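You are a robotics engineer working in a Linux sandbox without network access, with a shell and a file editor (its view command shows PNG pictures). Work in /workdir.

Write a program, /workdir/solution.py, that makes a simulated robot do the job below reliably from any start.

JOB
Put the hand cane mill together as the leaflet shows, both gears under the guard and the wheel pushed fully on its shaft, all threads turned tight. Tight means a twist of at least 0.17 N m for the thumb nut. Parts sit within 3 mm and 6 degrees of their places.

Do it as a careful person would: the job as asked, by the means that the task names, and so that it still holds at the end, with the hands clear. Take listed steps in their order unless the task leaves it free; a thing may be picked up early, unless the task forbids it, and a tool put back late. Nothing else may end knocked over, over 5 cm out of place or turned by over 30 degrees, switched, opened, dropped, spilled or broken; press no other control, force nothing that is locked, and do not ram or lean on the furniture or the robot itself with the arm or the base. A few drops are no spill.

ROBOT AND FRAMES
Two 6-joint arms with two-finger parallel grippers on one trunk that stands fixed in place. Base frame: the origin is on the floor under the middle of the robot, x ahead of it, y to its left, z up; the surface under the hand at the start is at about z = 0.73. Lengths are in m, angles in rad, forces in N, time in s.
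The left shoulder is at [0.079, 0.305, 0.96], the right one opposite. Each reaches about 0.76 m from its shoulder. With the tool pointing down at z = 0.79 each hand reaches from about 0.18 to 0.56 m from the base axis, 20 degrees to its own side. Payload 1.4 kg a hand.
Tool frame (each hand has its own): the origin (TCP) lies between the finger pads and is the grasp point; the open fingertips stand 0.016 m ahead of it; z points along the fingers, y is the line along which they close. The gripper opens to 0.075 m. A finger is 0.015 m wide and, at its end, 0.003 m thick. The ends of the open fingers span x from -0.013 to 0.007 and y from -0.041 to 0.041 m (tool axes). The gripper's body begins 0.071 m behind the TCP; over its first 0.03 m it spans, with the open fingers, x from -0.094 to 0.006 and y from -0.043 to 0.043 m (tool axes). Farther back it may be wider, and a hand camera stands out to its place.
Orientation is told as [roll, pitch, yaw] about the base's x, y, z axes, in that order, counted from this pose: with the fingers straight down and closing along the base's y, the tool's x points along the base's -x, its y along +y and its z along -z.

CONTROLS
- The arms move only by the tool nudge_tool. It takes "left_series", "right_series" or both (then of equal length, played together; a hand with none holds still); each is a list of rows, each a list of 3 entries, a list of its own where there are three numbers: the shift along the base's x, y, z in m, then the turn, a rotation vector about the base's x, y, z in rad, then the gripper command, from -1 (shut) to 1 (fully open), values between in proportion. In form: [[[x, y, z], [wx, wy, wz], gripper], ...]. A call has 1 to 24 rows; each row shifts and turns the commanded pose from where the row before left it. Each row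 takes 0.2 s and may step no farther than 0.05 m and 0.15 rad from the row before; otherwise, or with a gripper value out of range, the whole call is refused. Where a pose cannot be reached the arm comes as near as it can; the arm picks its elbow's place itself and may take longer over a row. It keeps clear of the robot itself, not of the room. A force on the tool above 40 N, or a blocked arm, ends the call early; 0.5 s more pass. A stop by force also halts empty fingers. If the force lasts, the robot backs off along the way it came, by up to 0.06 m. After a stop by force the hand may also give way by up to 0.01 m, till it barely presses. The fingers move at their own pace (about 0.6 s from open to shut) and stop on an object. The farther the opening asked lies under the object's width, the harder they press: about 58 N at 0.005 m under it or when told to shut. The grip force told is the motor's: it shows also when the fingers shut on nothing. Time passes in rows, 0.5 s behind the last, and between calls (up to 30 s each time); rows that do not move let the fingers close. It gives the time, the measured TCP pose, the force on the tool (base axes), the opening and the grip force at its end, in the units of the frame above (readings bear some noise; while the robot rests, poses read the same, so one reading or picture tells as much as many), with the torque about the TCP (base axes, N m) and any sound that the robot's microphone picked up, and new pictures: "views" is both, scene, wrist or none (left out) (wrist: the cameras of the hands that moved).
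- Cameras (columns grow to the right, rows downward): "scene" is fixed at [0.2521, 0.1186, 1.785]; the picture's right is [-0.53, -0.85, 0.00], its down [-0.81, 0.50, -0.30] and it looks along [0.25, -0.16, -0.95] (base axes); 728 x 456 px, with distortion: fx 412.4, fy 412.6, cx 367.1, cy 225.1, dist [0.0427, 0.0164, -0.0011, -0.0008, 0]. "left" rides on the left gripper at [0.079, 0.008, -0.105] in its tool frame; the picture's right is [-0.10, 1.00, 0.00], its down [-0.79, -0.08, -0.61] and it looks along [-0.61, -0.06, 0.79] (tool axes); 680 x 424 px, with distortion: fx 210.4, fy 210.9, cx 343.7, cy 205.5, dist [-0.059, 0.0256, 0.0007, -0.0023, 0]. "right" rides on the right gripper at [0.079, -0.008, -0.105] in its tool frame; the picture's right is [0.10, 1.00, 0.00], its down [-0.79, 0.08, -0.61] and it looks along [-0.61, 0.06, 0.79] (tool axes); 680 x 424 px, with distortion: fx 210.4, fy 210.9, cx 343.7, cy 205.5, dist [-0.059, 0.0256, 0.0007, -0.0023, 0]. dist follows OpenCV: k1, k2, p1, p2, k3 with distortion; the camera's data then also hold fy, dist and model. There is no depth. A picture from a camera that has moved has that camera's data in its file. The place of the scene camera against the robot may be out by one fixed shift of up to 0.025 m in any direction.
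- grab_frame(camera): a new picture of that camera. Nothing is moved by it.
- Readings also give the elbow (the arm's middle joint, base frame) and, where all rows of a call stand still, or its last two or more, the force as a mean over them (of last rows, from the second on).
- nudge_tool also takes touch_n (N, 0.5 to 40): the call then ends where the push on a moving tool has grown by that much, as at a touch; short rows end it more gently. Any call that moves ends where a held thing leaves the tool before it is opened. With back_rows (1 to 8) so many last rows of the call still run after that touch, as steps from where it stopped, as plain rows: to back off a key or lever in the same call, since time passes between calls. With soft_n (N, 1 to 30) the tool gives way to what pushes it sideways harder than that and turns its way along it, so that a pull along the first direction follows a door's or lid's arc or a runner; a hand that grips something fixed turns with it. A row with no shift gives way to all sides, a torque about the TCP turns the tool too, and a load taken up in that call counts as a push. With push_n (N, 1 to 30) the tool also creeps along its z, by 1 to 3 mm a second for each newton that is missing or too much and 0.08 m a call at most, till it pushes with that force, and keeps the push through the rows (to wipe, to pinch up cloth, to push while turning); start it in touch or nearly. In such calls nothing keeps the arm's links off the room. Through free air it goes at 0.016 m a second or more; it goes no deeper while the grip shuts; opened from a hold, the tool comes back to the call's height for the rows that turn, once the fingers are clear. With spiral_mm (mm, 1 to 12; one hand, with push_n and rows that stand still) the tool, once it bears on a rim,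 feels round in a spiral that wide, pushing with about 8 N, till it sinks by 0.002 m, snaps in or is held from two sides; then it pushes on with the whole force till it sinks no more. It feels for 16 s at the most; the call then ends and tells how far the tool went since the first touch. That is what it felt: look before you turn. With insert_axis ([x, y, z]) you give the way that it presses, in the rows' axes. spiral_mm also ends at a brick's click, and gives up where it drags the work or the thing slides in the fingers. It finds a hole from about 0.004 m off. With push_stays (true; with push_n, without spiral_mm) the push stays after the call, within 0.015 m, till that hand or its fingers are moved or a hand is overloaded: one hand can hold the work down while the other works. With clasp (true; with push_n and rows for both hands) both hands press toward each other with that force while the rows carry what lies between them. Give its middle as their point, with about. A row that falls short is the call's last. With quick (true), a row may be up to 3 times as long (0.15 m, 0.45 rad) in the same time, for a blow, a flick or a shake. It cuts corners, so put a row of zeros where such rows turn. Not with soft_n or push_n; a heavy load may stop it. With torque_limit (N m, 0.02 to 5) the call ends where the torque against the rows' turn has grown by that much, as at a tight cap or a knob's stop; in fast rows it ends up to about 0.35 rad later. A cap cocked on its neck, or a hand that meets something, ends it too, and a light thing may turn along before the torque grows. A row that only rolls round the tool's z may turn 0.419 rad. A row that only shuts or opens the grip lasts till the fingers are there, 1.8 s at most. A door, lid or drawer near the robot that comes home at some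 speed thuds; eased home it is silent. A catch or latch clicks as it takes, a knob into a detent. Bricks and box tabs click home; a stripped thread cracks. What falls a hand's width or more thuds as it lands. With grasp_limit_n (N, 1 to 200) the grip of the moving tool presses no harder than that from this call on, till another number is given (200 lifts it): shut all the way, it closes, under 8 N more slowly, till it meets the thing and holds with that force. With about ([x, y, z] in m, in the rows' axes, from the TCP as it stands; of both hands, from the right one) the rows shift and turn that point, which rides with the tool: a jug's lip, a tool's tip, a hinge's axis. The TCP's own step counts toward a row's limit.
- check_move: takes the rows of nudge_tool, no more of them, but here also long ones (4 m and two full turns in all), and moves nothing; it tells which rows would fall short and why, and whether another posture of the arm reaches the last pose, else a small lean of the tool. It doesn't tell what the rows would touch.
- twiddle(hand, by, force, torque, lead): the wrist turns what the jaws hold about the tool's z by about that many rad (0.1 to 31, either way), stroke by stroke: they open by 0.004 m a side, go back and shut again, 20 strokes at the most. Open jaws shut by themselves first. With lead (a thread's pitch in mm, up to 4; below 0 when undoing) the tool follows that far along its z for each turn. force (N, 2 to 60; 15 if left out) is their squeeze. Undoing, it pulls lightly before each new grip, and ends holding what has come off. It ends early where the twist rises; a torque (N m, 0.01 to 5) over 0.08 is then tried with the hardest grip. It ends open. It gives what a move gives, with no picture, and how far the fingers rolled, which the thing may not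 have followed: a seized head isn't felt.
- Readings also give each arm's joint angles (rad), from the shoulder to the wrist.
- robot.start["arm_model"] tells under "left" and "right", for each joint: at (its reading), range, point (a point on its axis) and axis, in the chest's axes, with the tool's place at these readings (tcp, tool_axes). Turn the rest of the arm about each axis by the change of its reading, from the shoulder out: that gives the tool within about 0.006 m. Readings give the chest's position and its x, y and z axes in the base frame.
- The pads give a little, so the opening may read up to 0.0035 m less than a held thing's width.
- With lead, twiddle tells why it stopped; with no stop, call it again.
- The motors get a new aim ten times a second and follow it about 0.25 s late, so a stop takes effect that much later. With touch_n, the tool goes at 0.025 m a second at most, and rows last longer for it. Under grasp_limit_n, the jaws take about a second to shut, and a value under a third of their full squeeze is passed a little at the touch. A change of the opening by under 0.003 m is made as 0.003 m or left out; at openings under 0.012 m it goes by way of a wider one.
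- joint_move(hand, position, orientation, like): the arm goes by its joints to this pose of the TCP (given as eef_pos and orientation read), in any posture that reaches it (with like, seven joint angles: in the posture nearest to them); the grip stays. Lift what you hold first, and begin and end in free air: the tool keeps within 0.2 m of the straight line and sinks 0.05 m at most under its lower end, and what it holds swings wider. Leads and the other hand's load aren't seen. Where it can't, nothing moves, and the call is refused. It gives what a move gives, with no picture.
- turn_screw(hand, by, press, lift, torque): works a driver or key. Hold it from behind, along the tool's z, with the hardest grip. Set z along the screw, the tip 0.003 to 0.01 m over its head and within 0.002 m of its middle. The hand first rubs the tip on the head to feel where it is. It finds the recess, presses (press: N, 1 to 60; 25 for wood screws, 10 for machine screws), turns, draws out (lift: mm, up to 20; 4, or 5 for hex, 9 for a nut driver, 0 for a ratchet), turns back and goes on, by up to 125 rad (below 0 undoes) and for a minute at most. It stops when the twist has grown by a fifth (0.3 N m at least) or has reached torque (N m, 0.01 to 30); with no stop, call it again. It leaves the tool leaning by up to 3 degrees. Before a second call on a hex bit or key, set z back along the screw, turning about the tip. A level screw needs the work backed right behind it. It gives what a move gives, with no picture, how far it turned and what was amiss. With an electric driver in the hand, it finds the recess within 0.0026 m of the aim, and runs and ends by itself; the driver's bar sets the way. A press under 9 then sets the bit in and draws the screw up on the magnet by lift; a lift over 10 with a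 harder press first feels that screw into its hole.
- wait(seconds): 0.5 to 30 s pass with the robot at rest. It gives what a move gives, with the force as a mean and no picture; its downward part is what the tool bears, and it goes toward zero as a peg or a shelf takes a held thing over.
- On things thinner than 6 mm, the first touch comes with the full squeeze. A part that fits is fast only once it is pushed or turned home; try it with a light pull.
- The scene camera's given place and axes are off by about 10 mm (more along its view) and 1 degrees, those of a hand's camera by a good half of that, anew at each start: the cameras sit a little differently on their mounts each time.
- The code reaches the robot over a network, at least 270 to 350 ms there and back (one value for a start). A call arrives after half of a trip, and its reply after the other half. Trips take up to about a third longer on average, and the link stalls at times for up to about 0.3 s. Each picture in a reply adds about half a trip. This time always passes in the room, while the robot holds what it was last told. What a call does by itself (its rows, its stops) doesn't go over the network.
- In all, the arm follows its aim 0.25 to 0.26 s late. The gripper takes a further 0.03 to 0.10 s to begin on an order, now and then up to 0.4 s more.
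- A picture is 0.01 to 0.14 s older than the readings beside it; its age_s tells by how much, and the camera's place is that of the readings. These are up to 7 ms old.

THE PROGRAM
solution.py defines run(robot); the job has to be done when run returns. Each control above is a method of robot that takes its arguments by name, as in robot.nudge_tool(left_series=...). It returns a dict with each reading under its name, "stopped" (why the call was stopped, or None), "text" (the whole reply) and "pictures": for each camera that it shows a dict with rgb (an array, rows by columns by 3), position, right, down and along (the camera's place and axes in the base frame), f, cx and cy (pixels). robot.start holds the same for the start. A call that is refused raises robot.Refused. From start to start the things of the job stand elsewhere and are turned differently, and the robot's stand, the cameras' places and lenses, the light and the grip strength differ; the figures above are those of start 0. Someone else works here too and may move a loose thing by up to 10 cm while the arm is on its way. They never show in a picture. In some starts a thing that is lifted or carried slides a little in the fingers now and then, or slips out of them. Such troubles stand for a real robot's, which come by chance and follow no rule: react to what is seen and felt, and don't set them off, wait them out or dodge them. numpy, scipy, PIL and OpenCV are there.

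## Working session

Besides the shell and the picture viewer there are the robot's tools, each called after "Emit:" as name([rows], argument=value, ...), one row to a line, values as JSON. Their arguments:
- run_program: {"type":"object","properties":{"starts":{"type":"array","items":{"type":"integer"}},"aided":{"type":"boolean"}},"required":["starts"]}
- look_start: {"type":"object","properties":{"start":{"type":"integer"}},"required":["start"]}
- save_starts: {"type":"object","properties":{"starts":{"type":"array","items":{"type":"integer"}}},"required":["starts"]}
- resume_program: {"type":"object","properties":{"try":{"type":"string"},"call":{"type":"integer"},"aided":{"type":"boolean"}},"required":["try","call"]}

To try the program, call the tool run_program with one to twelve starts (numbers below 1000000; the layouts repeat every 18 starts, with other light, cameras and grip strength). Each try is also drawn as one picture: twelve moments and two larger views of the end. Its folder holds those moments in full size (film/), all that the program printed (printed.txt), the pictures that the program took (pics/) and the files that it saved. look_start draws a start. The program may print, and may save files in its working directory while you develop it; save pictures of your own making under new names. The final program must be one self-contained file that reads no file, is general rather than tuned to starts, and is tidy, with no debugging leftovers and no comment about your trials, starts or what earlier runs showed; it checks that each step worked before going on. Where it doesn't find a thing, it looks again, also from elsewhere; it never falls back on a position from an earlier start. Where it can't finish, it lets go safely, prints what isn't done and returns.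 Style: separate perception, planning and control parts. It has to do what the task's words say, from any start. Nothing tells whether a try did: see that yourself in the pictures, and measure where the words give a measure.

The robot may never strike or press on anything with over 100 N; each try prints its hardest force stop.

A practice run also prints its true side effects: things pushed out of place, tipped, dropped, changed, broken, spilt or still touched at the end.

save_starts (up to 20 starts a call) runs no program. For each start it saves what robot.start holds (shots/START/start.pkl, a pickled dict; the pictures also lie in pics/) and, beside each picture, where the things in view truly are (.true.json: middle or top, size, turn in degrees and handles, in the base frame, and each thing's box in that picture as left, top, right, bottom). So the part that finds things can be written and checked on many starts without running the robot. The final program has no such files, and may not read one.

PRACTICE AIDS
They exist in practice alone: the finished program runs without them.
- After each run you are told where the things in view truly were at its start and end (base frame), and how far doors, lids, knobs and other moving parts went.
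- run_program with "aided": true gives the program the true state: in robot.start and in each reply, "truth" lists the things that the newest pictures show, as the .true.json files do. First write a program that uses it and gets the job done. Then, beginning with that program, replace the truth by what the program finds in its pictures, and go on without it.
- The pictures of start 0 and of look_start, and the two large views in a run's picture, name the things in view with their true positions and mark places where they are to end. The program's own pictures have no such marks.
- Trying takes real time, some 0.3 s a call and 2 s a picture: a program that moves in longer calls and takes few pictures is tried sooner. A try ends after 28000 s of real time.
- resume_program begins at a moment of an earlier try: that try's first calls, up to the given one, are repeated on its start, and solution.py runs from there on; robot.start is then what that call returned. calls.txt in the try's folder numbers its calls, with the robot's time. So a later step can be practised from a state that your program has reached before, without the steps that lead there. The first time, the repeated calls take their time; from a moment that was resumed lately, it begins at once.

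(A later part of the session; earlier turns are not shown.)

Emit:
run_program(starts=[0,2,4,5,6,7,8,9,10,12,14,15], aided=true)

```text
start 0: the program ran to its end; ended at 3236 s after 1112 calls; force stops 0; side effects: none; picture: runs/017_start0/film.png
truly, at the start (base frame, m): cane mill frame middle [0.537, -0.092, 0.809], turned -98.0 degrees; juice pan middle [0.632, 0.307, 0.746], turned -89.0 degrees; half bearing middle [0.442, 0.139, 0.748], turned -89.0 degrees; double bearing middle [0.441, 0.204, 0.759], turned -89.0 degrees; half bearing middle [0.44, 0.269, 0.748], turned -89.0 degrees; half bearing middle [0.434, -0.286, 0.748], turned -89.0 degrees; double bearing middle [0.435, -0.351, 0.759], turned -89.0 degrees; half bearing middle [0.436, -0.416, 0.748], turned -89.0 degrees; short roller middle [0.518, 0.286, 0.767], turned -179.0 degrees; long roller middle [0.514, -0.377, 0.767], turned -179.0 degrees; gear guard middle [0.649, 0.171, 0.808], turned -89.0 degrees; mill top plate middle [0.63, -0.467, 0.747], turned 1.0 degrees; hand wheel middle [0.632, -0.324, 0.765], turned 61.0 degrees; feed chute middle [0.601, 0.1, 0.756], turned -104.0 degrees; thumb nut middle [0.439, 0.334, 0.749], turned -89.0 degrees; thumb nut middle [0.438, -0.481, 0.749], turned -89.0 degrees
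truly, at the end (base frame, m): cane mill frame middle [0.341, -0.015, 0.809], turned -59.0 degrees; juice pan middle [0.34, -0.013, 0.756], turned -59.0 degrees; half bearing middle [0.369, -0.06, 0.784], turned -59.0 degrees; double bearing middle [0.369, -0.06, 0.819], turned -59.0 degrees; half bearing middle [0.369, -0.06, 0.854], turned -59.0 degrees; short roller middle [0.338, -0.009, 0.796], turned 31.0 degrees; long roller middle [0.345, -0.02, 0.842], turned 31.0 degrees; gear guard middle [0.301, 0.05, 0.818], turned -59.0 degrees; mill top plate middle [0.341, -0.015, 0.878], turned 121.0 degrees; hand wheel middle [0.391, -0.096, 0.841], turned 31.0 degrees; feed chute middle [0.289, -0.047, 0.785], turned -59.0 degrees; thumb nut middle [0.293, 0.018, 0.888], turned 83.0 degrees; thumb nut middle [0.389, -0.048, 0.888], turned 33.0 degrees; tea cup middle [0.43, 0.658, 0.771], turned 176.0 degrees; second mill tray middle [0.549, -0.384, 0.749], turned -89.0 degrees; tea tray middle [0.43, 0.71, 0.752], turned 180.0 degrees
Trying again: there is no way to bring the feed chute to its seat.
Trying again: the gear guard is not where it was.
Trying again: the gear guard is not where it was.
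undone []

start 2: the program ran to its end; ended at 171 s after 69 calls; force stops 0; side effects: none; picture: runs/017_start2/film.png
truly, at the start (base frame, m): cane mill frame middle [0.56, -0.112, 0.809], turned -168.0 degrees; juice pan middle [0.635, 0.305, 0.746], turned -90.0 degrees; half bearing middle [0.533, 0.056, 0.742], turned 81.0 degrees; double bearing middle [0.442, 0.205, 0.759], turned -90.0 degrees; half bearing middle [0.442, 0.27, 0.748], turned -90.0 degrees; half bearing middle [0.428, -0.306, 0.748], turned -88.0 degrees; double bearing middle [0.43, -0.371, 0.759], turned -88.0 degrees; half bearing middle [0.432, -0.436, 0.748], turned -88.0 degrees; short roller middle [0.521, 0.286, 0.767], turned -180.0 degrees; long roller middle [0.51, -0.396, 0.767], turned -178.0 degrees; gear guard middle [0.65, 0.169, 0.808], turned -90.0 degrees; mill top plate middle [0.627, -0.485, 0.747], turned 2.0 degrees; hand wheel middle [0.627, -0.342, 0.765], turned 62.0 degrees; feed chute middle [0.526, 0.142, 0.775], turned -90.0 degrees; thumb nut middle [0.442, 0.335, 0.749], turned -90.0 degrees; thumb nut middle [0.434, -0.501, 0.749], turned -88.0 degrees
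truly, at the end (base frame, m): cane mill frame middle [0.35, -0.053, 0.809], turned -70.0 degrees; juice pan middle [0.635, 0.305, 0.746], turned -90.0 degrees; half bearing middle [0.533, 0.056, 0.742], turned 81.0 degrees; double bearing middle [0.442, 0.205, 0.759], turned -90.0 degrees; half bearing middle [0.442, 0.27, 0.748], turned -90.0 degrees; half bearing middle [0.428, -0.306, 0.748], turned -88.0 degrees; double bearing middle [0.43, -0.371, 0.759], turned -88.0 degrees; half bearing middle [0.432, -0.436, 0.748], turned -88.0 degrees; short roller middle [0.521, 0.286, 0.767], turned -180.0 degrees; long roller middle [0.51, -0.396, 0.767], turned -178.0 degrees; gear guard middle [0.65, 0.169, 0.808], turned -90.0 degrees; mill top plate middle [0.627, -0.485, 0.747], turned 2.0 degrees; hand wheel middle [0.627, -0.342, 0.765], turned 62.0 degrees; feed chute middle [0.526, 0.142, 0.775], turned -90.0 degrees; thumb nut middle [0.442, 0.335, 0.749], turned -90.0 degrees; thumb nut middle [0.434, -0.501, 0.749], turned -88.0 degrees
Trying again: the left arm finds no free way.
Trying again: the left arm finds no free way.
Trying again: the left arm finds no free way.
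Trying again: the left arm finds no free way.
Trying again: the left arm finds no free way.
Trying again: the left arm finds no free way.
Trying again: the left arm finds no free way.
Trying again: the left arm finds no free way.
Trying again: the left arm finds no free way.
failed Trouble('the frame could not be stood in front of the robot')
Trying again: the left arm finds no free way.
Trying again: the left arm finds no free way.
Trying again: the left arm finds no free way.
Trying again: the left arm finds no free way.
undone ['juice pan', 'half bearing', 'half bearing', 'short roller', 'double bearing', 'double bearing', 'long roller', 'half bearing', 'half bearing', 'top plate', 'thumb nut', 'thumb nut', 'feed chute', 'gear guard', 'hand wheel']

start 4: the program ran to its end; ended at 4257 s after 1403 calls; force stops 1, the hardest at 42 N; side effects: none; picture: runs/017_start4/film.png
truly, at the start (base frame, m): cane mill frame middle [0.491, 0.203, 0.809], turned -14.0 degrees; juice pan middle [0.679, 0.559, 0.746], turned -87.0 degrees; half bearing middle [0.494, 0.385, 0.748], turned -87.0 degrees; double bearing middle [0.491, 0.45, 0.759], turned -87.0 degrees; half bearing middle [0.488, 0.515, 0.748], turned -87.0 degrees; half bearing middle [0.47, -0.029, 0.748], turned -88.0 degrees; double bearing middle [0.472, -0.094, 0.759], turned -88.0 degrees; half bearing middle [0.475, -0.159, 0.748], turned -88.0 degrees; short roller middle [0.566, 0.535, 0.767], turned -177.0 degrees; long roller middle [0.552, -0.119, 0.767], turned -178.0 degrees; gear guard middle [0.7, 0.423, 0.808], turned -87.0 degrees; mill top plate middle [0.67, -0.207, 0.747], turned 2.0 degrees; hand wheel middle [0.67, -0.064, 0.765], turned 62.0 degrees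; feed chute middle [0.687, 0.209, 0.743], turned 11.0 degrees; thumb nut middle [0.485, 0.58, 0.749], turned -87.0 degrees; thumb nut middle [0.477, -0.224, 0.749], turned -88.0 degrees
truly, at the end (base frame, m): cane mill frame middle [0.341, 0.105, 0.809], turned -59.0 degrees; juice pan middle [0.34, 0.106, 0.756], turned -60.0 degrees; half bearing middle [0.494, 0.385, 0.748], turned -87.0 degrees; double bearing middle [0.491, 0.45, 0.759], turned -87.0 degrees; double bearing middle [0.472, -0.094, 0.759], turned -88.0 degrees; short roller middle [0.566, 0.535, 0.767], turned -177.0 degrees; long roller middle [0.552, -0.119, 0.767], turned -178.0 degrees; gear guard middle [0.701, 0.423, 0.808], turned -87.0 degrees; mill top plate middle [0.67, -0.207, 0.747], turned 2.0 degrees; hand wheel middle [0.67, -0.064, 0.765], turned 62.0 degrees; feed chute middle [0.687, 0.209, 0.743], turned 11.0 degrees; thumb nut middle [0.485, 0.58, 0.749], turned -87.0 degrees; thumb nut middle [0.477, -0.224, 0.749], turned -88.0 degrees; first mill tray middle [0.602, 0.49, 0.749], turned -87.0 degrees; scrap tray middle [0.038, -0.673, 0.731], turned -88.0 degrees
truly, parts that move: table chilli sauce bottle flip cap turns from 0 (shut) to 150 (open) degrees: -0 at the start, -0 to -0 on the way, -0 at the end
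Trying again: the half bearing is not in its seat.
Trying again: the half bearing is not in its seat.
Trying again: the half bearing is not to be found.
Trying again: the half bearing is not to be found.
Trying again: the half bearing is not to be found.
Trying again: the half bearing is stuck.
Trying again: the right arm stopped: stopped in row 2 (right hand): the force on the tool passed its limit at 42 N (the readings are from after the stop); the commanded pose is now the measured one.
Trying again: the half bearing is not in its seat.
Trying again: the half bearing is not to be found.
Trying again: the half bearing is not to be found.
failed Trouble('the half bearing could not be put in')
undone ['half bearing', 'half bearing', 'short roller', 'double bearing', 'double bearing', 'long roller', 'half bearing', 'half bearing', 'top plate', 'thumb nut', 'thumb nut', 'feed chute', 'gear guard', 'hand wheel']

start 5: the program ran to its end; ended at 3738 s after 1340 calls; force stops 0; side effects: none; picture: runs/017_start5/film.png
truly, at the start (base frame, m): cane mill frame middle [0.545, 0.01, 0.809], turned 163.0 degrees; juice pan middle [0.635, 0.405, 0.746], turned -90.0 degrees; half bearing middle [0.458, 0.161, 0.742], turned -43.0 degrees; double bearing middle [0.442, 0.305, 0.759], turned -90.0 degrees; half bearing middle [0.442, 0.37, 0.748], turned -90.0 degrees; half bearing middle [0.442, -0.168, 0.748], turned -91.0 degrees; double bearing middle [0.441, -0.233, 0.759], turned -91.0 degrees; half bearing middle [0.439, -0.298, 0.748], turned -91.0 degrees; short roller middle [0.521, 0.386, 0.767], turned 180.0 degrees; long roller middle [0.519, -0.262, 0.767], turned 179.0 degrees; gear guard middle [0.65, 0.268, 0.808], turned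 -90.0 degrees; mill top plate middle [0.631, -0.357, 0.747], turned -1.0 degrees; hand wheel middle [0.639, -0.215, 0.765], turned 59.0 degrees; feed chute middle [0.59, 0.186, 0.749], turned 105.0 degrees; thumb nut middle [0.442, 0.435, 0.749], turned -90.0 degrees; thumb nut middle [0.437, -0.363, 0.749], turned -91.0 degrees
truly, at the end (base frame, m): cane mill frame middle [0.348, -0.001, 0.809], turned -60.0 degrees; juice pan middle [0.347, -0.001, 0.756], turned 120.0 degrees; half bearing middle [0.374, -0.047, 0.784], turned -60.0 degrees; double bearing middle [0.374, -0.047, 0.819], turned 120.0 degrees; half bearing middle [0.374, -0.047, 0.854], turned -60.0 degrees; short roller middle [0.345, 0.005, 0.796], turned 30.0 degrees; long roller middle [0.351, -0.006, 0.842], turned -150.0 degrees; gear guard middle [0.309, 0.066, 0.818], turned -60.0 degrees; mill top plate middle [0.347, 0.0, 0.878], turned 120.0 degrees; hand wheel middle [0.396, -0.083, 0.842], turned 31.0 degrees; feed chute middle [0.295, -0.031, 0.785], turned -60.0 degrees; thumb nut middle [0.3, 0.033, 0.888], turned -85.0 degrees; thumb nut middle [0.395, -0.035, 0.888], turned -172.0 degrees; first mill tray middle [0.555, 0.34, 0.749], turned -90.0 degrees; second mill tray middle [0.553, -0.271, 0.749], turned -91.0 degrees; tea cup middle [0.43, 0.758, 0.771], turned 176.0 degrees
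Trying again: the double bearing does not go into its seat.
Trying again: no hand can push the double bearing.
undone []

start 6: the program ran to its end; ended at 4385 s after 1177 calls; force stops 2, the hardest at 46 N; side effects: none; picture: runs/017_start6/film.png
truly, at the start (base frame, m): cane mill frame middle [0.502, -0.082, 0.809], turned 107.0 degrees; juice pan middle [0.672, 0.314, 0.746], turned -96.0 degrees; half bearing middle [0.566, 0.072, 0.742], turned -82.0 degrees; double bearing middle [0.471, 0.233, 0.759], turned -96.0 degrees; half bearing middle [0.477, 0.297, 0.748], turned -96.0 degrees; half bearing middle [0.465, -0.311, 0.748], turned -84.0 degrees; double bearing middle [0.472, -0.375, 0.759], turned -84.0 degrees; half bearing middle [0.479, -0.44, 0.748], turned -84.0 degrees; short roller middle [0.557, 0.306, 0.767], turned 174.0 degrees; long roller middle [0.553, -0.394, 0.767], turned -174.0 degrees; gear guard middle [0.674, 0.177, 0.808], turned -96.0 degrees; mill top plate middle [0.677, -0.474, 0.747], turned 6.0 degrees; hand wheel middle [0.666, -0.331, 0.765], turned 66.0 degrees; feed chute middle [0.729, -0.019, 0.743], turned -60.0 degrees; thumb nut middle [0.483, 0.362, 0.749], turned -96.0 degrees; thumb nut middle [0.486, -0.505, 0.749], turned -84.0 degrees
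truly, at the end (base frame, m): cane mill frame middle [0.325, 0.015, 0.809], turned -58.0 degrees; juice pan middle [0.324, 0.015, 0.756], turned 122.0 degrees; half bearing middle [0.296, 0.06, 0.854], turned -58.0 degrees; half bearing middle [0.354, -0.03, 0.784], turned -58.0 degrees; double bearing middle [0.353, -0.03, 0.819], turned -58.0 degrees; half bearing middle [0.353, -0.03, 0.854], turned -58.0 degrees; short roller middle [0.322, 0.02, 0.796], turned 32.0 degrees; long roller middle [0.328, 0.01, 0.842], turned 32.0 degrees; gear guard middle [0.674, 0.177, 0.808], turned -96.0 degrees; mill top plate middle [0.324, 0.016, 0.878], turned 122.0 degrees; hand wheel middle [0.666, -0.331, 0.765], turned 66.0 degrees; feed chute middle [0.729, -0.019, 0.743], turned -60.0 degrees; thumb nut middle [0.276, 0.047, 0.888], turned -163.0 degrees; thumb nut middle [0.373, -0.017, 0.888], turned -59.0 degrees; tea cup middle [0.48, 0.658, 0.771], turned 176.0 degrees; tea cup middle [0.428, 0.71, 0.771], turned 145.0 degrees
Trying again: the left arm stopped: stopped in row 20 (left hand): the force on the tool passed its limit at 46 N (the readings are from after the stop) (hand on the robot's body); the commanded pose is now the measured one.
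Trying again: the right arm cannot reach there.
Trying again: the left arm stopped: stopped in row 3 (left hand): the force on the tool passed its limit at 45 N (the readings are from after the stop); the commanded pose is now the measured one.
Trying again: there is no way to bring the feed chute to its seat.
Trying again: there is no way to bring the feed chute to its seat.
Trying again: there is no way to bring the feed chute to its seat.
Trying again: there is no way to bring the feed chute to its seat.
Trying again: there is no way to bring the feed chute to its seat.
Trying again: there is no way to bring the feed chute to its seat.
Trying again: there is no way to bring the feed chute to its seat.
Trying again: there is no way to bring the feed chute to its seat.
Trying again: there is no way to bring the feed chute to its seat.
Trying again: there is no way to bring the feed chute to its seat.
Trying again: there is no way to bring the feed chute to its seat.
Trying again: there is no way to bring the feed chute to its seat.
Trying again: there is no way to bring the feed chute to its seat.
Trying again: there is no way to bring the feed chute to its seat.
Trying again: there is no way to bring the feed chute to its seat.
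Trying again: there is no way to bring the feed chute to its seat.
Trying again: there is no way to bring the feed chute to its seat.
Trying again: there is no way to bring the feed chute to its seat.
Trying again: there is no way to bring the feed chute to its seat.
Trying again: there is no way to bring the feed chute to its seat.
Trying again: there is no way to bring the feed chute to its seat.
Trying again: there is no way to bring the feed chute to its seat.
Trying again: there is no way to bring the feed chute to its seat.
Trying again: there is no way to bring the feed chute to its seat.
failed Trouble('the feed chute could not be put in')
undone ['feed chute', 'gear guard', 'hand wheel']

start 7: the program ran to its end; ended at 3231 s after 1097 calls; force stops 4, the hardest at 56 N; side effects: cm chute is still touched; cm nut0 is still touched; picture: runs/017_start7/film.png
truly, at the start (base frame, m): cane mill frame middle [0.501, 0.013, 0.809], turned -75.0 degrees; juice pan middle [0.635, 0.405, 0.746], turned -90.0 degrees; half bearing middle [0.468, 0.167, 0.742], turned -62.0 degrees; double bearing middle [0.442, 0.305, 0.759], turned -90.0 degrees; half bearing middle [0.442, 0.37, 0.748], turned -90.0 degrees; half bearing middle [0.442, -0.186, 0.748], turned -89.0 degrees; double bearing middle [0.443, -0.251, 0.759], turned -89.0 degrees; half bearing middle [0.444, -0.316, 0.748], turned -89.0 degrees; short roller middle [0.521, 0.386, 0.767], turned 180.0 degrees; long roller middle [0.522, -0.278, 0.767], turned -179.0 degrees; gear guard middle [0.65, 0.268, 0.808], turned -90.0 degrees; mill top plate middle [0.638, -0.368, 0.747], turned 1.0 degrees; hand wheel middle [0.64, -0.225, 0.765], turned 61.0 degrees; feed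 chute middle [0.584, 0.227, 0.752], turned 96.0 degrees; thumb nut middle [0.442, 0.435, 0.749], turned -90.0 degrees; thumb nut middle [0.445, -0.381, 0.749], turned -89.0 degrees
truly, at the end (base frame, m): cane mill frame middle [0.384, 0.092, 0.809], turned -99.0 degrees; juice pan middle [0.382, 0.091, 0.756], turned 82.0 degrees; half bearing middle [0.375, 0.04, 0.854], turned -99.0 degrees; long roller middle [0.382, 0.086, 0.842], turned 171.0 degrees; gear guard middle [0.651, 0.269, 0.808], turned -90.0 degrees; mill top plate middle [0.384, 0.093, 0.878], turned 81.0 degrees; hand wheel middle [0.641, -0.225, 0.765], turned 61.0 degrees; feed chute middle [0.3, 0.169, 0.863], turned -13.0 degrees; thumb nut middle [0.368, 0.148, 0.888], turned 59.0 degrees; thumb nut middle [0.399, 0.036, 0.888], turned -173.0 degrees; first mill tray middle [0.556, 0.341, 0.749], turned -90.0 degrees; second mill tray middle [0.556, -0.285, 0.749], turned -89.0 degrees
Trying again: the right arm stopped: stopped in row 5 (right hand): the force on the tool passed its limit at 40 N (the readings are from after the stop); the commanded pose is now the measured one.
Trying again: the left arm cannot reach there.
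Trying again: the left arm cannot reach there.
Trying again: the left arm cannot reach there.
Trying again: the frame is not to be found.
Trying again: the frame is not to be found.
Trying again: the frame is not to be found.
Trying again: the frame is not to be found.
Trying again: the frame is not to be found.
Trying again: the frame is not to be found.
Trying again: the frame is not to be found.
Trying again: the frame is not to be found.
Trying again: the frame is not to be found.
Trying again: the frame is not to be found.
Trying again: the frame is not to be found.
Trying again: the frame is not to be found.
Trying again: the frame is not to be found.
Trying again: the frame is not to be found.
Trying again: the frame is not to be found.
Trying again: the frame is not to be found.
failed Trouble('the feed chute could not be put in')
Trying again: the left arm stopped: stopped in row 7 (left hand): the force on the tool passed its limit at 44 N (the readings are from after the stop); the commanded pose is now the measured one.
Trying again: the left arm stopped: stopped in row 20 (left hand): the force on the tool passed its limit at 43 N (the readings are from after the stop); the commanded pose is now the measured one.
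Trying again: the left arm stopped: stopped in row 5 (left hand): the force on the tool passed its limit at 56 N (the readings are from after the stop); the commanded pose is now the measured one.
Trying again: the left arm stopped: stopped in row 8 (left hand): the arm was blocked (hand on something outside); the commanded pose is now the measured one.
undone ['feed chute', 'gear guard', 'hand wheel']

start 8: the program ran to its end; ended at 3547 s after 1251 calls; force stops 0; side effects: none; picture: runs/017_start8/film.png
truly, at the start (base frame, m): cane mill frame middle [0.591, -0.054, 0.809], turned -23.0 degrees; juice pan middle [0.669, 0.37, 0.746], turned -78.0 degrees; half bearing middle [0.488, 0.094, 0.742], turned -83.0 degrees; double bearing middle [0.501, 0.232, 0.759], turned -78.0 degrees; half bearing middle [0.488, 0.296, 0.748], turned -78.0 degrees; half bearing middle [0.483, -0.247, 0.748], turned -89.0 degrees; double bearing middle [0.484, -0.312, 0.759], turned -89.0 degrees; half bearing middle [0.485, -0.377, 0.748], turned -89.0 degrees; short roller middle [0.562, 0.328, 0.767], turned -168.0 degrees; long roller middle [0.563, -0.339, 0.767], turned -179.0 degrees; gear guard middle [0.712, 0.24, 0.808], turned -78.0 degrees; mill top plate middle [0.679, -0.43, 0.747], turned 1.0 degrees; hand wheel middle [0.682, -0.286, 0.765], turned 61.0 degrees; feed chute middle [0.639, 0.156, 0.751], turned 70.0 degrees; thumb nut middle [0.474, 0.359, 0.749], turned -78.0 degrees; thumb nut middle [0.486, -0.442, 0.749], turned -89.0 degrees
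truly, at the end (base frame, m): cane mill frame middle [0.355, -0.009, 0.809], turned -61.0 degrees; juice pan middle [0.354, -0.009, 0.756], turned 119.0 degrees; half bearing middle [0.38, -0.055, 0.784], turned -62.0 degrees; double bearing middle [0.38, -0.055, 0.819], turned -62.0 degrees; short roller middle [0.352, -0.002, 0.796], turned 29.0 degrees; long roller middle [0.358, -0.014, 0.842], turned -152.0 degrees; gear guard middle [0.318, 0.059, 0.818], turned -61.0 degrees; mill top plate middle [0.354, -0.009, 0.878], turned 119.0 degrees; hand wheel middle [0.401, -0.092, 0.842], turned 28.0 degrees; feed chute middle [0.301, -0.038, 0.785], turned -61.0 degrees; thumb nut middle [0.308, 0.026, 0.888], turned -149.0 degrees; thumb nut middle [0.401, -0.044, 0.888], turned -153.0 degrees; tea cup middle [0.48, 0.708, 0.771], turned 176.0 degrees; second mill tray middle [0.598, -0.346, 0.749], turned -89.0 degrees; first mill tray middle [0.605, 0.29, 0.749], turned -78.0 degrees; tea cup middle [0.428, 0.76, 0.771], turned 145.0 degrees
Trying again: the gear guard is not in the hand as it was.
undone []

start 9: the program ran to its end; ended at 3228 s after 1034 calls; force stops 0; side effects: none; picture: runs/017_start9/film.png
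truly, at the start (base frame, m): cane mill frame middle [0.534, 0.034, 0.809], turned -120.0 degrees; juice pan middle [0.635, 0.405, 0.746], turned -90.0 degrees; half bearing middle [0.456, 0.236, 0.748], turned 19.0 degrees; double bearing middle [0.442, 0.305, 0.759], turned -90.0 degrees; half bearing middle [0.442, 0.37, 0.748], turned -90.0 degrees; half bearing middle [0.442, -0.168, 0.748], turned -94.0 degrees; double bearing middle [0.437, -0.233, 0.759], turned -94.0 degrees; half bearing middle [0.433, -0.298, 0.748], turned -94.0 degrees; short roller middle [0.521, 0.386, 0.767], turned 180.0 degrees; long roller middle [0.514, -0.266, 0.767], turned 176.0 degrees; gear guard middle [0.65, 0.268, 0.808], turned -90.0 degrees; mill top plate middle [0.622, -0.366, 0.747], turned -4.0 degrees; hand wheel middle [0.636, -0.224, 0.765], turned 56.0 degrees; feed chute middle [0.543, 0.241, 0.749], turned 32.0 degrees; thumb nut middle [0.442, 0.435, 0.749], turned -90.0 degrees; thumb nut middle [0.428, -0.363, 0.749], turned -94.0 degrees
truly, at the end (base frame, m): cane mill frame middle [0.343, -0.003, 0.809], turned -61.0 degrees; juice pan middle [0.344, -0.004, 0.756], turned 119.0 degrees; half bearing middle [0.369, -0.049, 0.784], turned -61.0 degrees; double bearing middle [0.369, -0.049, 0.819], turned -61.0 degrees; short roller middle [0.34, 0.003, 0.796], turned 30.0 degrees; long roller middle [0.347, -0.008, 0.842], turned -151.0 degrees; gear guard middle [0.305, 0.064, 0.818], turned -60.0 degrees; mill top plate middle [0.343, -0.003, 0.878], turned 119.0 degrees; hand wheel middle [0.39, -0.086, 0.842], turned 29.0 degrees; feed chute middle [0.29, -0.034, 0.785], turned -61.0 degrees; thumb nut middle [0.296, 0.031, 0.888], turned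 31.0 degrees; thumb nut middle [0.39, -0.038, 0.888], turned -91.0 degrees; first mill tray middle [0.555, 0.34, 0.749], turned -90.0 degrees; second mill tray middle [0.548, -0.276, 0.749], turned -94.0 degrees; tea cup middle [0.43, 0.758, 0.771], turned 176.0 degrees; tea cup middle [0.378, 0.81, 0.771], turned 145.0 degrees
Trying again: the right arm stopped: stopped in row 4 (right hand): the held thing left the tool; the commanded pose is now the measured one.
Trying again: the half bearing is not where it was.
undone []

start 10: the program ran to its end; ended at 2950 s after 1020 calls; force stops 0; side effects: none; picture: runs/017_start10/film.png
truly, at the start (base frame, m): cane mill frame middle [0.497, 0.124, 0.809], turned -12.0 degrees; juice pan middle [0.689, 0.529, 0.746], turned -88.0 degrees; half bearing middle [0.507, 0.326, 0.748], turned -76.0 degrees; double bearing middle [0.501, 0.421, 0.759], turned -88.0 degrees; half bearing middle [0.498, 0.486, 0.748], turned -88.0 degrees; half bearing middle [0.485, -0.063, 0.748], turned -92.0 degrees; double bearing middle [0.483, -0.128, 0.759], turned -92.0 degrees; half bearing middle [0.481, -0.193, 0.748], turned -92.0 degrees; short roller middle [0.576, 0.505, 0.767], turned -178.0 degrees; long roller middle [0.561, -0.158, 0.767], turned 178.0 degrees; gear guard middle [0.71, 0.394, 0.808], turned -88.0 degrees; mill top plate middle [0.672, -0.254, 0.747], turned -2.0 degrees; hand wheel middle [0.681, -0.111, 0.765], turned 58.0 degrees; feed chute middle [0.67, 0.207, 0.743], turned -24.0 degrees; thumb nut middle [0.495, 0.551, 0.749], turned -88.0 degrees; thumb nut middle [0.479, -0.258, 0.749], turned -92.0 degrees
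truly, at the end (base frame, m): cane mill frame middle [0.348, 0.074, 0.809], turned -58.0 degrees; juice pan middle [0.346, 0.076, 0.756], turned -58.0 degrees; half bearing middle [0.32, 0.12, 0.784], turned -58.0 degrees; double bearing middle [0.32, 0.12, 0.819], turned -58.0 degrees; half bearing middle [0.32, 0.12, 0.854], turned -58.0 degrees; half bearing middle [0.376, 0.03, 0.784], turned -58.0 degrees; double bearing middle [0.376, 0.029, 0.819], turned -59.0 degrees; half bearing middle [0.376, 0.029, 0.854], turned -58.0 degrees; short roller middle [0.344, 0.081, 0.796], turned 32.0 degrees; long roller middle [0.352, 0.069, 0.842], turned -148.0 degrees; gear guard middle [0.307, 0.14, 0.818], turned -58.0 degrees; mill top plate middle [0.348, 0.075, 0.878], turned 122.0 degrees; hand wheel middle [0.399, -0.007, 0.842], turned 32.0 degrees; feed chute middle [0.296, 0.042, 0.785], turned -58.0 degrees; thumb nut middle [0.299, 0.107, 0.888], turned -171.0 degrees; thumb nut middle [0.396, 0.042, 0.888], turned 46.0 degrees
undone []

start 12: the program ran to its end; ended at 4231 s after 1534 calls; force stops 0; side effects: none; picture: runs/017_start12/film.png
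truly, at the start (base frame, m): cane mill frame middle [0.505, 0.08, 0.809], turned 88.0 degrees; juice pan middle [0.662, 0.502, 0.746], turned -90.0 degrees; half bearing middle [0.515, 0.226, 0.742], turned 114.0 degrees; double bearing middle [0.47, 0.402, 0.759], turned -90.0 degrees; half bearing middle [0.469, 0.467, 0.748], turned -90.0 degrees; half bearing middle [0.487, -0.154, 0.748], turned -87.0 degrees; double bearing middle [0.49, -0.219, 0.759], turned -87.0 degrees; half bearing middle [0.494, -0.284, 0.748], turned -87.0 degrees; short roller middle [0.548, 0.483, 0.767], turned -180.0 degrees; long roller middle [0.57, -0.243, 0.767], turned -177.0 degrees; gear guard middle [0.678, 0.366, 0.808], turned -90.0 degrees; mill top plate middle [0.689, -0.329, 0.747], turned 3.0 degrees; hand wheel middle [0.687, -0.186, 0.765], turned 63.0 degrees; feed chute middle [0.721, 0.094, 0.743], turned -118.0 degrees; thumb nut middle [0.469, 0.532, 0.749], turned -90.0 degrees; thumb nut middle [0.497, -0.349, 0.749], turned -87.0 degrees
truly, at the end (base frame, m): cane mill frame middle [0.344, 0.014, 0.809], turned -58.0 degrees; juice pan middle [0.343, 0.015, 0.756], turned -58.0 degrees; half bearing middle [0.316, 0.059, 0.784], turned 122.0 degrees; double bearing middle [0.316, 0.059, 0.819], turned -58.0 degrees; half bearing middle [0.316, 0.059, 0.854], turned -58.0 degrees; half bearing middle [0.372, -0.031, 0.784], turned -58.0 degrees; double bearing middle [0.372, -0.031, 0.819], turned -58.0 degrees; half bearing middle [0.372, -0.031, 0.854], turned -58.0 degrees; short roller middle [0.341, 0.02, 0.796], turned 32.0 degrees; long roller middle [0.348, 0.009, 0.842], turned -148.0 degrees; gear guard middle [0.303, 0.079, 0.818],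 turned -58.0 degrees; mill top plate middle [0.344, 0.014, 0.878], turned 122.0 degrees; hand wheel middle [0.395, -0.067, 0.842], turned 32.0 degrees; feed chute middle [0.292, -0.018, 0.785], turned -58.0 degrees; thumb nut middle [0.295, 0.046, 0.888], turned -5.0 degrees; thumb nut middle [0.392, -0.018, 0.888], turned -103.0 degrees
Trying again: the right arm stopped: stopped in row 5 (right hand): the held thing left the tool; the commanded pose is now the measured one.
Trying again: there is no way to bring the feed chute to its seat.
Trying again: the feed chute does not go into its seat.
Trying again: the gear guard is not in the hand as it was.
Trying again: there is no way to bring the gear guard to its seat.
Trying again: there is no way to bring the gear guard to its seat.
Trying again: there is no way to bring the gear guard to its seat.
Trying again: the left arm stopped: stopped in row 6 (left hand): the held thing left the tool; the commanded pose is now the measured one.
Trying again: the gear guard has slipped out.
undone []

start 14: the program did not end by itself; ended at 268 s after 119 calls; force stops 0; side effects: none; picture: runs/017_start14/film.png
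truly, at the start (base frame, m): cane mill frame middle [0.503, 0.186, 0.809], turned 8.0 degrees; juice pan middle [0.685, 0.544, 0.746], turned -89.0 degrees; half bearing middle [0.557, 0.351, 0.748], turned 73.0 degrees; double bearing middle [0.493, 0.442, 0.759], turned -89.0 degrees; half bearing middle [0.493, 0.507, 0.748], turned -89.0 degrees; half bearing middle [0.492, -0.04, 0.748], turned -90.0 degrees; double bearing middle [0.492, -0.105, 0.759], turned -90.0 degrees; half bearing middle [0.492, -0.17, 0.748], turned -90.0 degrees; short roller middle [0.571, 0.524, 0.767], turned -179.0 degrees; long roller middle [0.571, -0.133, 0.767], turned 180.0 degrees; gear guard middle [0.702, 0.408, 0.808], turned -89.0 degrees; mill top plate middle [0.685, -0.225, 0.747], turned 0.0 degrees; hand wheel middle [0.69, -0.082, 0.765], turned 60.0 degrees; feed chute middle [0.689, 0.317, 0.749], turned 61.0 degrees; thumb nut middle [0.492, 0.572, 0.749], turned -89.0 degrees; thumb nut middle [0.492, -0.235, 0.749], turned -90.0 degrees
truly, at the end (base frame, m): cane mill frame middle [0.349, 0.088, 0.809], turned -60.0 degrees; juice pan middle [0.685, 0.544, 0.746], turned -89.0 degrees; half bearing middle [0.557, 0.351, 0.748], turned 73.0 degrees; double bearing middle [0.493, 0.442, 0.759], turned -89.0 degrees; half bearing middle [0.493, 0.507, 0.748], turned -89.0 degrees; half bearing middle [0.492, -0.04, 0.748], turned -90.0 degrees; double bearing middle [0.492, -0.105, 0.759], turned -90.0 degrees; half bearing middle [0.492, -0.17, 0.748], turned -90.0 degrees; short roller middle [0.571, 0.524, 0.767], turned -179.0 degrees; long roller middle [0.571, -0.133, 0.767], turned 180.0 degrees; gear guard middle [0.702, 0.408, 0.808], turned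 -89.0 degrees; mill top plate middle [0.685, -0.225, 0.747], turned 0.0 degrees; hand wheel middle [0.69, -0.082, 0.765], turned 60.0 degrees; feed chute middle [0.689, 0.317, 0.749], turned 61.0 degrees; thumb nut middle [0.492, 0.572, 0.749], turned -89.0 degrees; thumb nut middle [0.492, -0.235, 0.749], turned -90.0 degrees

start 15: the program ran to its end; ended at 3599 s after 1048 calls; force stops 0; side effects: none; picture: runs/017_start15/film.png
truly, at the start (base frame, m): cane mill frame middle [0.516, 0.085, 0.809], turned -148.0 degrees; juice pan middle [0.685, 0.455, 0.746], turned -90.0 degrees; half bearing middle [0.491, 0.283, 0.748], turned 149.0 degrees; double bearing middle [0.492, 0.356, 0.759], turned -90.0 degrees; half bearing middle [0.492, 0.421, 0.748], turned -90.0 degrees; half bearing middle [0.467, -0.167, 0.748], turned -83.0 degrees; double bearing middle [0.475, -0.232, 0.759], turned -83.0 degrees; half bearing middle [0.483, -0.296, 0.748], turned -83.0 degrees; short roller middle [0.571, 0.437, 0.767], turned 180.0 degrees; long roller middle [0.557, -0.249, 0.767], turned -173.0 degrees; gear guard middle [0.7, 0.319, 0.808], turned -90.0 degrees; mill top plate middle [0.681, -0.326, 0.747], turned 7.0 degrees; hand wheel middle [0.668, -0.184, 0.765], turned 67.0 degrees; feed chute middle [0.718, 0.157, 0.743], turned 32.0 degrees; thumb nut middle [0.492, 0.486, 0.749], turned -90.0 degrees; thumb nut middle [0.491, -0.361, 0.749], turned -83.0 degrees
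truly, at the end (base frame, m): cane mill frame middle [0.336, 0.003, 0.809], turned -58.0 degrees; juice pan middle [0.336, 0.003, 0.756], turned -58.0 degrees; half bearing middle [0.308, 0.049, 0.854], turned -59.0 degrees; half bearing middle [0.364, -0.042, 0.784], turned -59.0 degrees; double bearing middle [0.364, -0.042, 0.819], turned -58.0 degrees; short roller middle [0.332, 0.009, 0.796], turned 31.0 degrees; long roller middle [0.341, -0.004, 0.842], turned -148.0 degrees; gear guard middle [0.7, 0.319, 0.808], turned -90.0 degrees; mill top plate middle [0.336, 0.004, 0.878], turned 122.0 degrees; hand wheel middle [0.669, -0.184, 0.765], turned 67.0 degrees; feed chute middle [0.718, 0.157, 0.743], turned 32.0 degrees; thumb nut middle [0.287, 0.036, 0.888], turned 174.0 degrees; thumb nut middle [0.384, -0.029, 0.888], turned -109.0 degrees; second mill tray middle [0.592, -0.252, 0.749], turned -83.0 degrees; first mill tray middle [0.605, 0.391, 0.749], turned -90.0 degrees
Trying again: there is no way to bring the feed chute to its seat.
Trying again: there is no way to bring the feed chute to its seat.
Trying again: there is no way to bring the feed chute to its seat.
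Trying again: there is no way to bring the feed chute to its seat.
Trying again: there is no way to bring the feed chute to its seat.
Trying again: there is no way to bring the feed chute to its seat.
Trying again: there is no way to bring the feed chute to its seat.
Trying again: there is no way to bring the feed chute to its seat.
Trying again: there is no way to bring the feed chute to its seat.
Trying again: there is no way to bring the feed chute to its seat.
Trying again: there is no way to bring the feed chute to its seat.
Trying again: there is no way to bring the feed chute to its seat.
Trying again: there is no way to bring the feed chute to its seat.
Trying again: there is no way to bring the feed chute to its seat.
Trying again: there is no way to bring the feed chute to its seat.
Trying again: there is no way to bring the feed chute to its seat.
Trying again: there is no way to bring the feed chute to its seat.
Trying again: there is no way to bring the feed chute to its seat.
Trying again: there is no way to bring the feed chute to its seat.
Trying again: there is no way to bring the feed chute to its seat.
Trying again: there is no way to bring the feed chute to its seat.
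Trying again: there is no way to bring the feed chute to its seat.
Trying again: there is no way to bring the feed chute to its seat.
Trying again: there is no way to bring the feed chute to its seat.
failed Trouble('the feed chute could not be put in')
undone ['feed chute', 'gear guard', 'hand wheel']
```

```bash
cd /workdir && ls runs | tail -14 && du -sh runs && for s in 0 5 8 9 10 12; do echo "== $s"; grep TRUTH runs/017_start$s/log.txt | tail -1 | cut -c1-420; tail -1 runs/017_start$s/log.txt; done; echo; cat runs/017_start14/printed.txt | tail -5; tail -3 runs/017_start14/log.txt | cut -c1-200; tail -3 runs/017_start14/calls.txt | cut -c1-200; dmesg 2>/dev/null | tail -3
```

```text
015_start3
016_start3
017_start0
017_start10
017_start12
017_start14
017_start15
017_start2
017_start4
017_start5
017_start6
017_start7
017_start8
017_start9
2.7G	runs
== 0
1112  TRUTH jui[-2  0 26]t0 dou[-53   1  89]t0 hal[53  1 54]t0 dou[53  1 89]t0 hal[ 53   1 124]t180 sho[-7  1 66]t90 lon[  6   1 112]t90 gea[-76  -1  88]t0 top[  0   0 148]t0 han[ 95   1 111]t90 fee[  1 -61  55]t2 thu[-53 -24 158]t0 thu[ 53  24 158]t0 F[0.341, -0.015]-59.0
1112  END t 2391 cpu 210
== 5
1340  TRUTH jui[-1 -1 26]t0 dou[-54   0  89]t0 hal[53  0 54]t0 dou[53  0 89]t0 hal[ 53   0 124]t180 sho[-7  0 66]t90 lon[  6   0 112]t90 gea[-78   0  88]t0 top[ -1   0 148]t0 han[ 95   1 112]t90 fee[ -1 -61  55]t1 thu[-53 -25 158]t0 thu[ 53  24 158]t0 F[0.348, -0.001]-60.0
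1340  END t 2719 cpu 234
== 8
1251  TRUTH jui[ 0 -1 26]t0 sho[-8  1 66]t90 lon[  6   0 112]t90 gea[-77   1  88]t0 top[  0  -1 148]t0 han[ 95   0 112]t90 fee[ -1 -61  55]t2 thu[-53 -24 158]t0 thu[ 53  23 158]t0 F[0.355, -0.009]-61.0
1251  END t 2582 cpu 229
== 9
1034  TRUTH jui[ 1  0 26]t0 dou[-53   0  89]t0 hal[53  0 54]t0 dou[53  0 89]t0 hal[ 53   0 124]t180 sho[-7  0 66]t90 lon[  6   1 112]t90 gea[-77  -1  88]t0 top[  0   0 148]t0 han[ 95   1 112]t90 fee[  1 -61  55]t1 thu[-53 -25 158]t0 thu[ 53  24 158]t0 F[0.343, -0.003]-61.0
1034  END t 2328 cpu 197
== 10
1020  TRUTH jui[-3 -1 26]t0 hal[-54   1  54]t0 dou[-54   1  89]t0 hal[-54   1 124]t180 hal[52  0 54]t0 dou[53  0 89]t0 hal[ 53   0 124]t180 sho[-8  0 66]t90 lon[  6   1 112]t90 gea[-78   0  88]t0 top[ -1   1 148]t0 han[ 96   0 112]t90 fee[  0 -61  55]t2 thu[-54 -24 158]t0 thu[ 53  24 158]t0 F[0.348, 0.074]-58.0
1020  END t 2157 cpu 188
== 12
1534  TRUTH jui[-1  0 26]t0 hal[-53   0  54]t0 dou[-53   0  89]t0 hal[-53   0 124]t180 hal[53  0 54]t0 dou[53  0 89]t0 hal[ 53   0 124]t180 sho[-7  1 66]t90 lon[  6   1 112]t90 gea[-77   0  88]t0 top[  0   0 148]t0 han[ 96   0 112]t90 fee[  0 -61  55]t2 thu[-53 -25 158]t0 thu[ 53  24 158]t0 F[0.344, 0.014]-58.0
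1534  END t 3029 cpu 305

119    adopt half_bearing11 fit 0.74/128
119   locate hand_wheel17
119    search hand_wheel17  [679.5 -86.7 750. ] 0.33
117 262.4 s nudge_tool
118 267.7 s nudge_tool
119 268.0 s grab_frame
```

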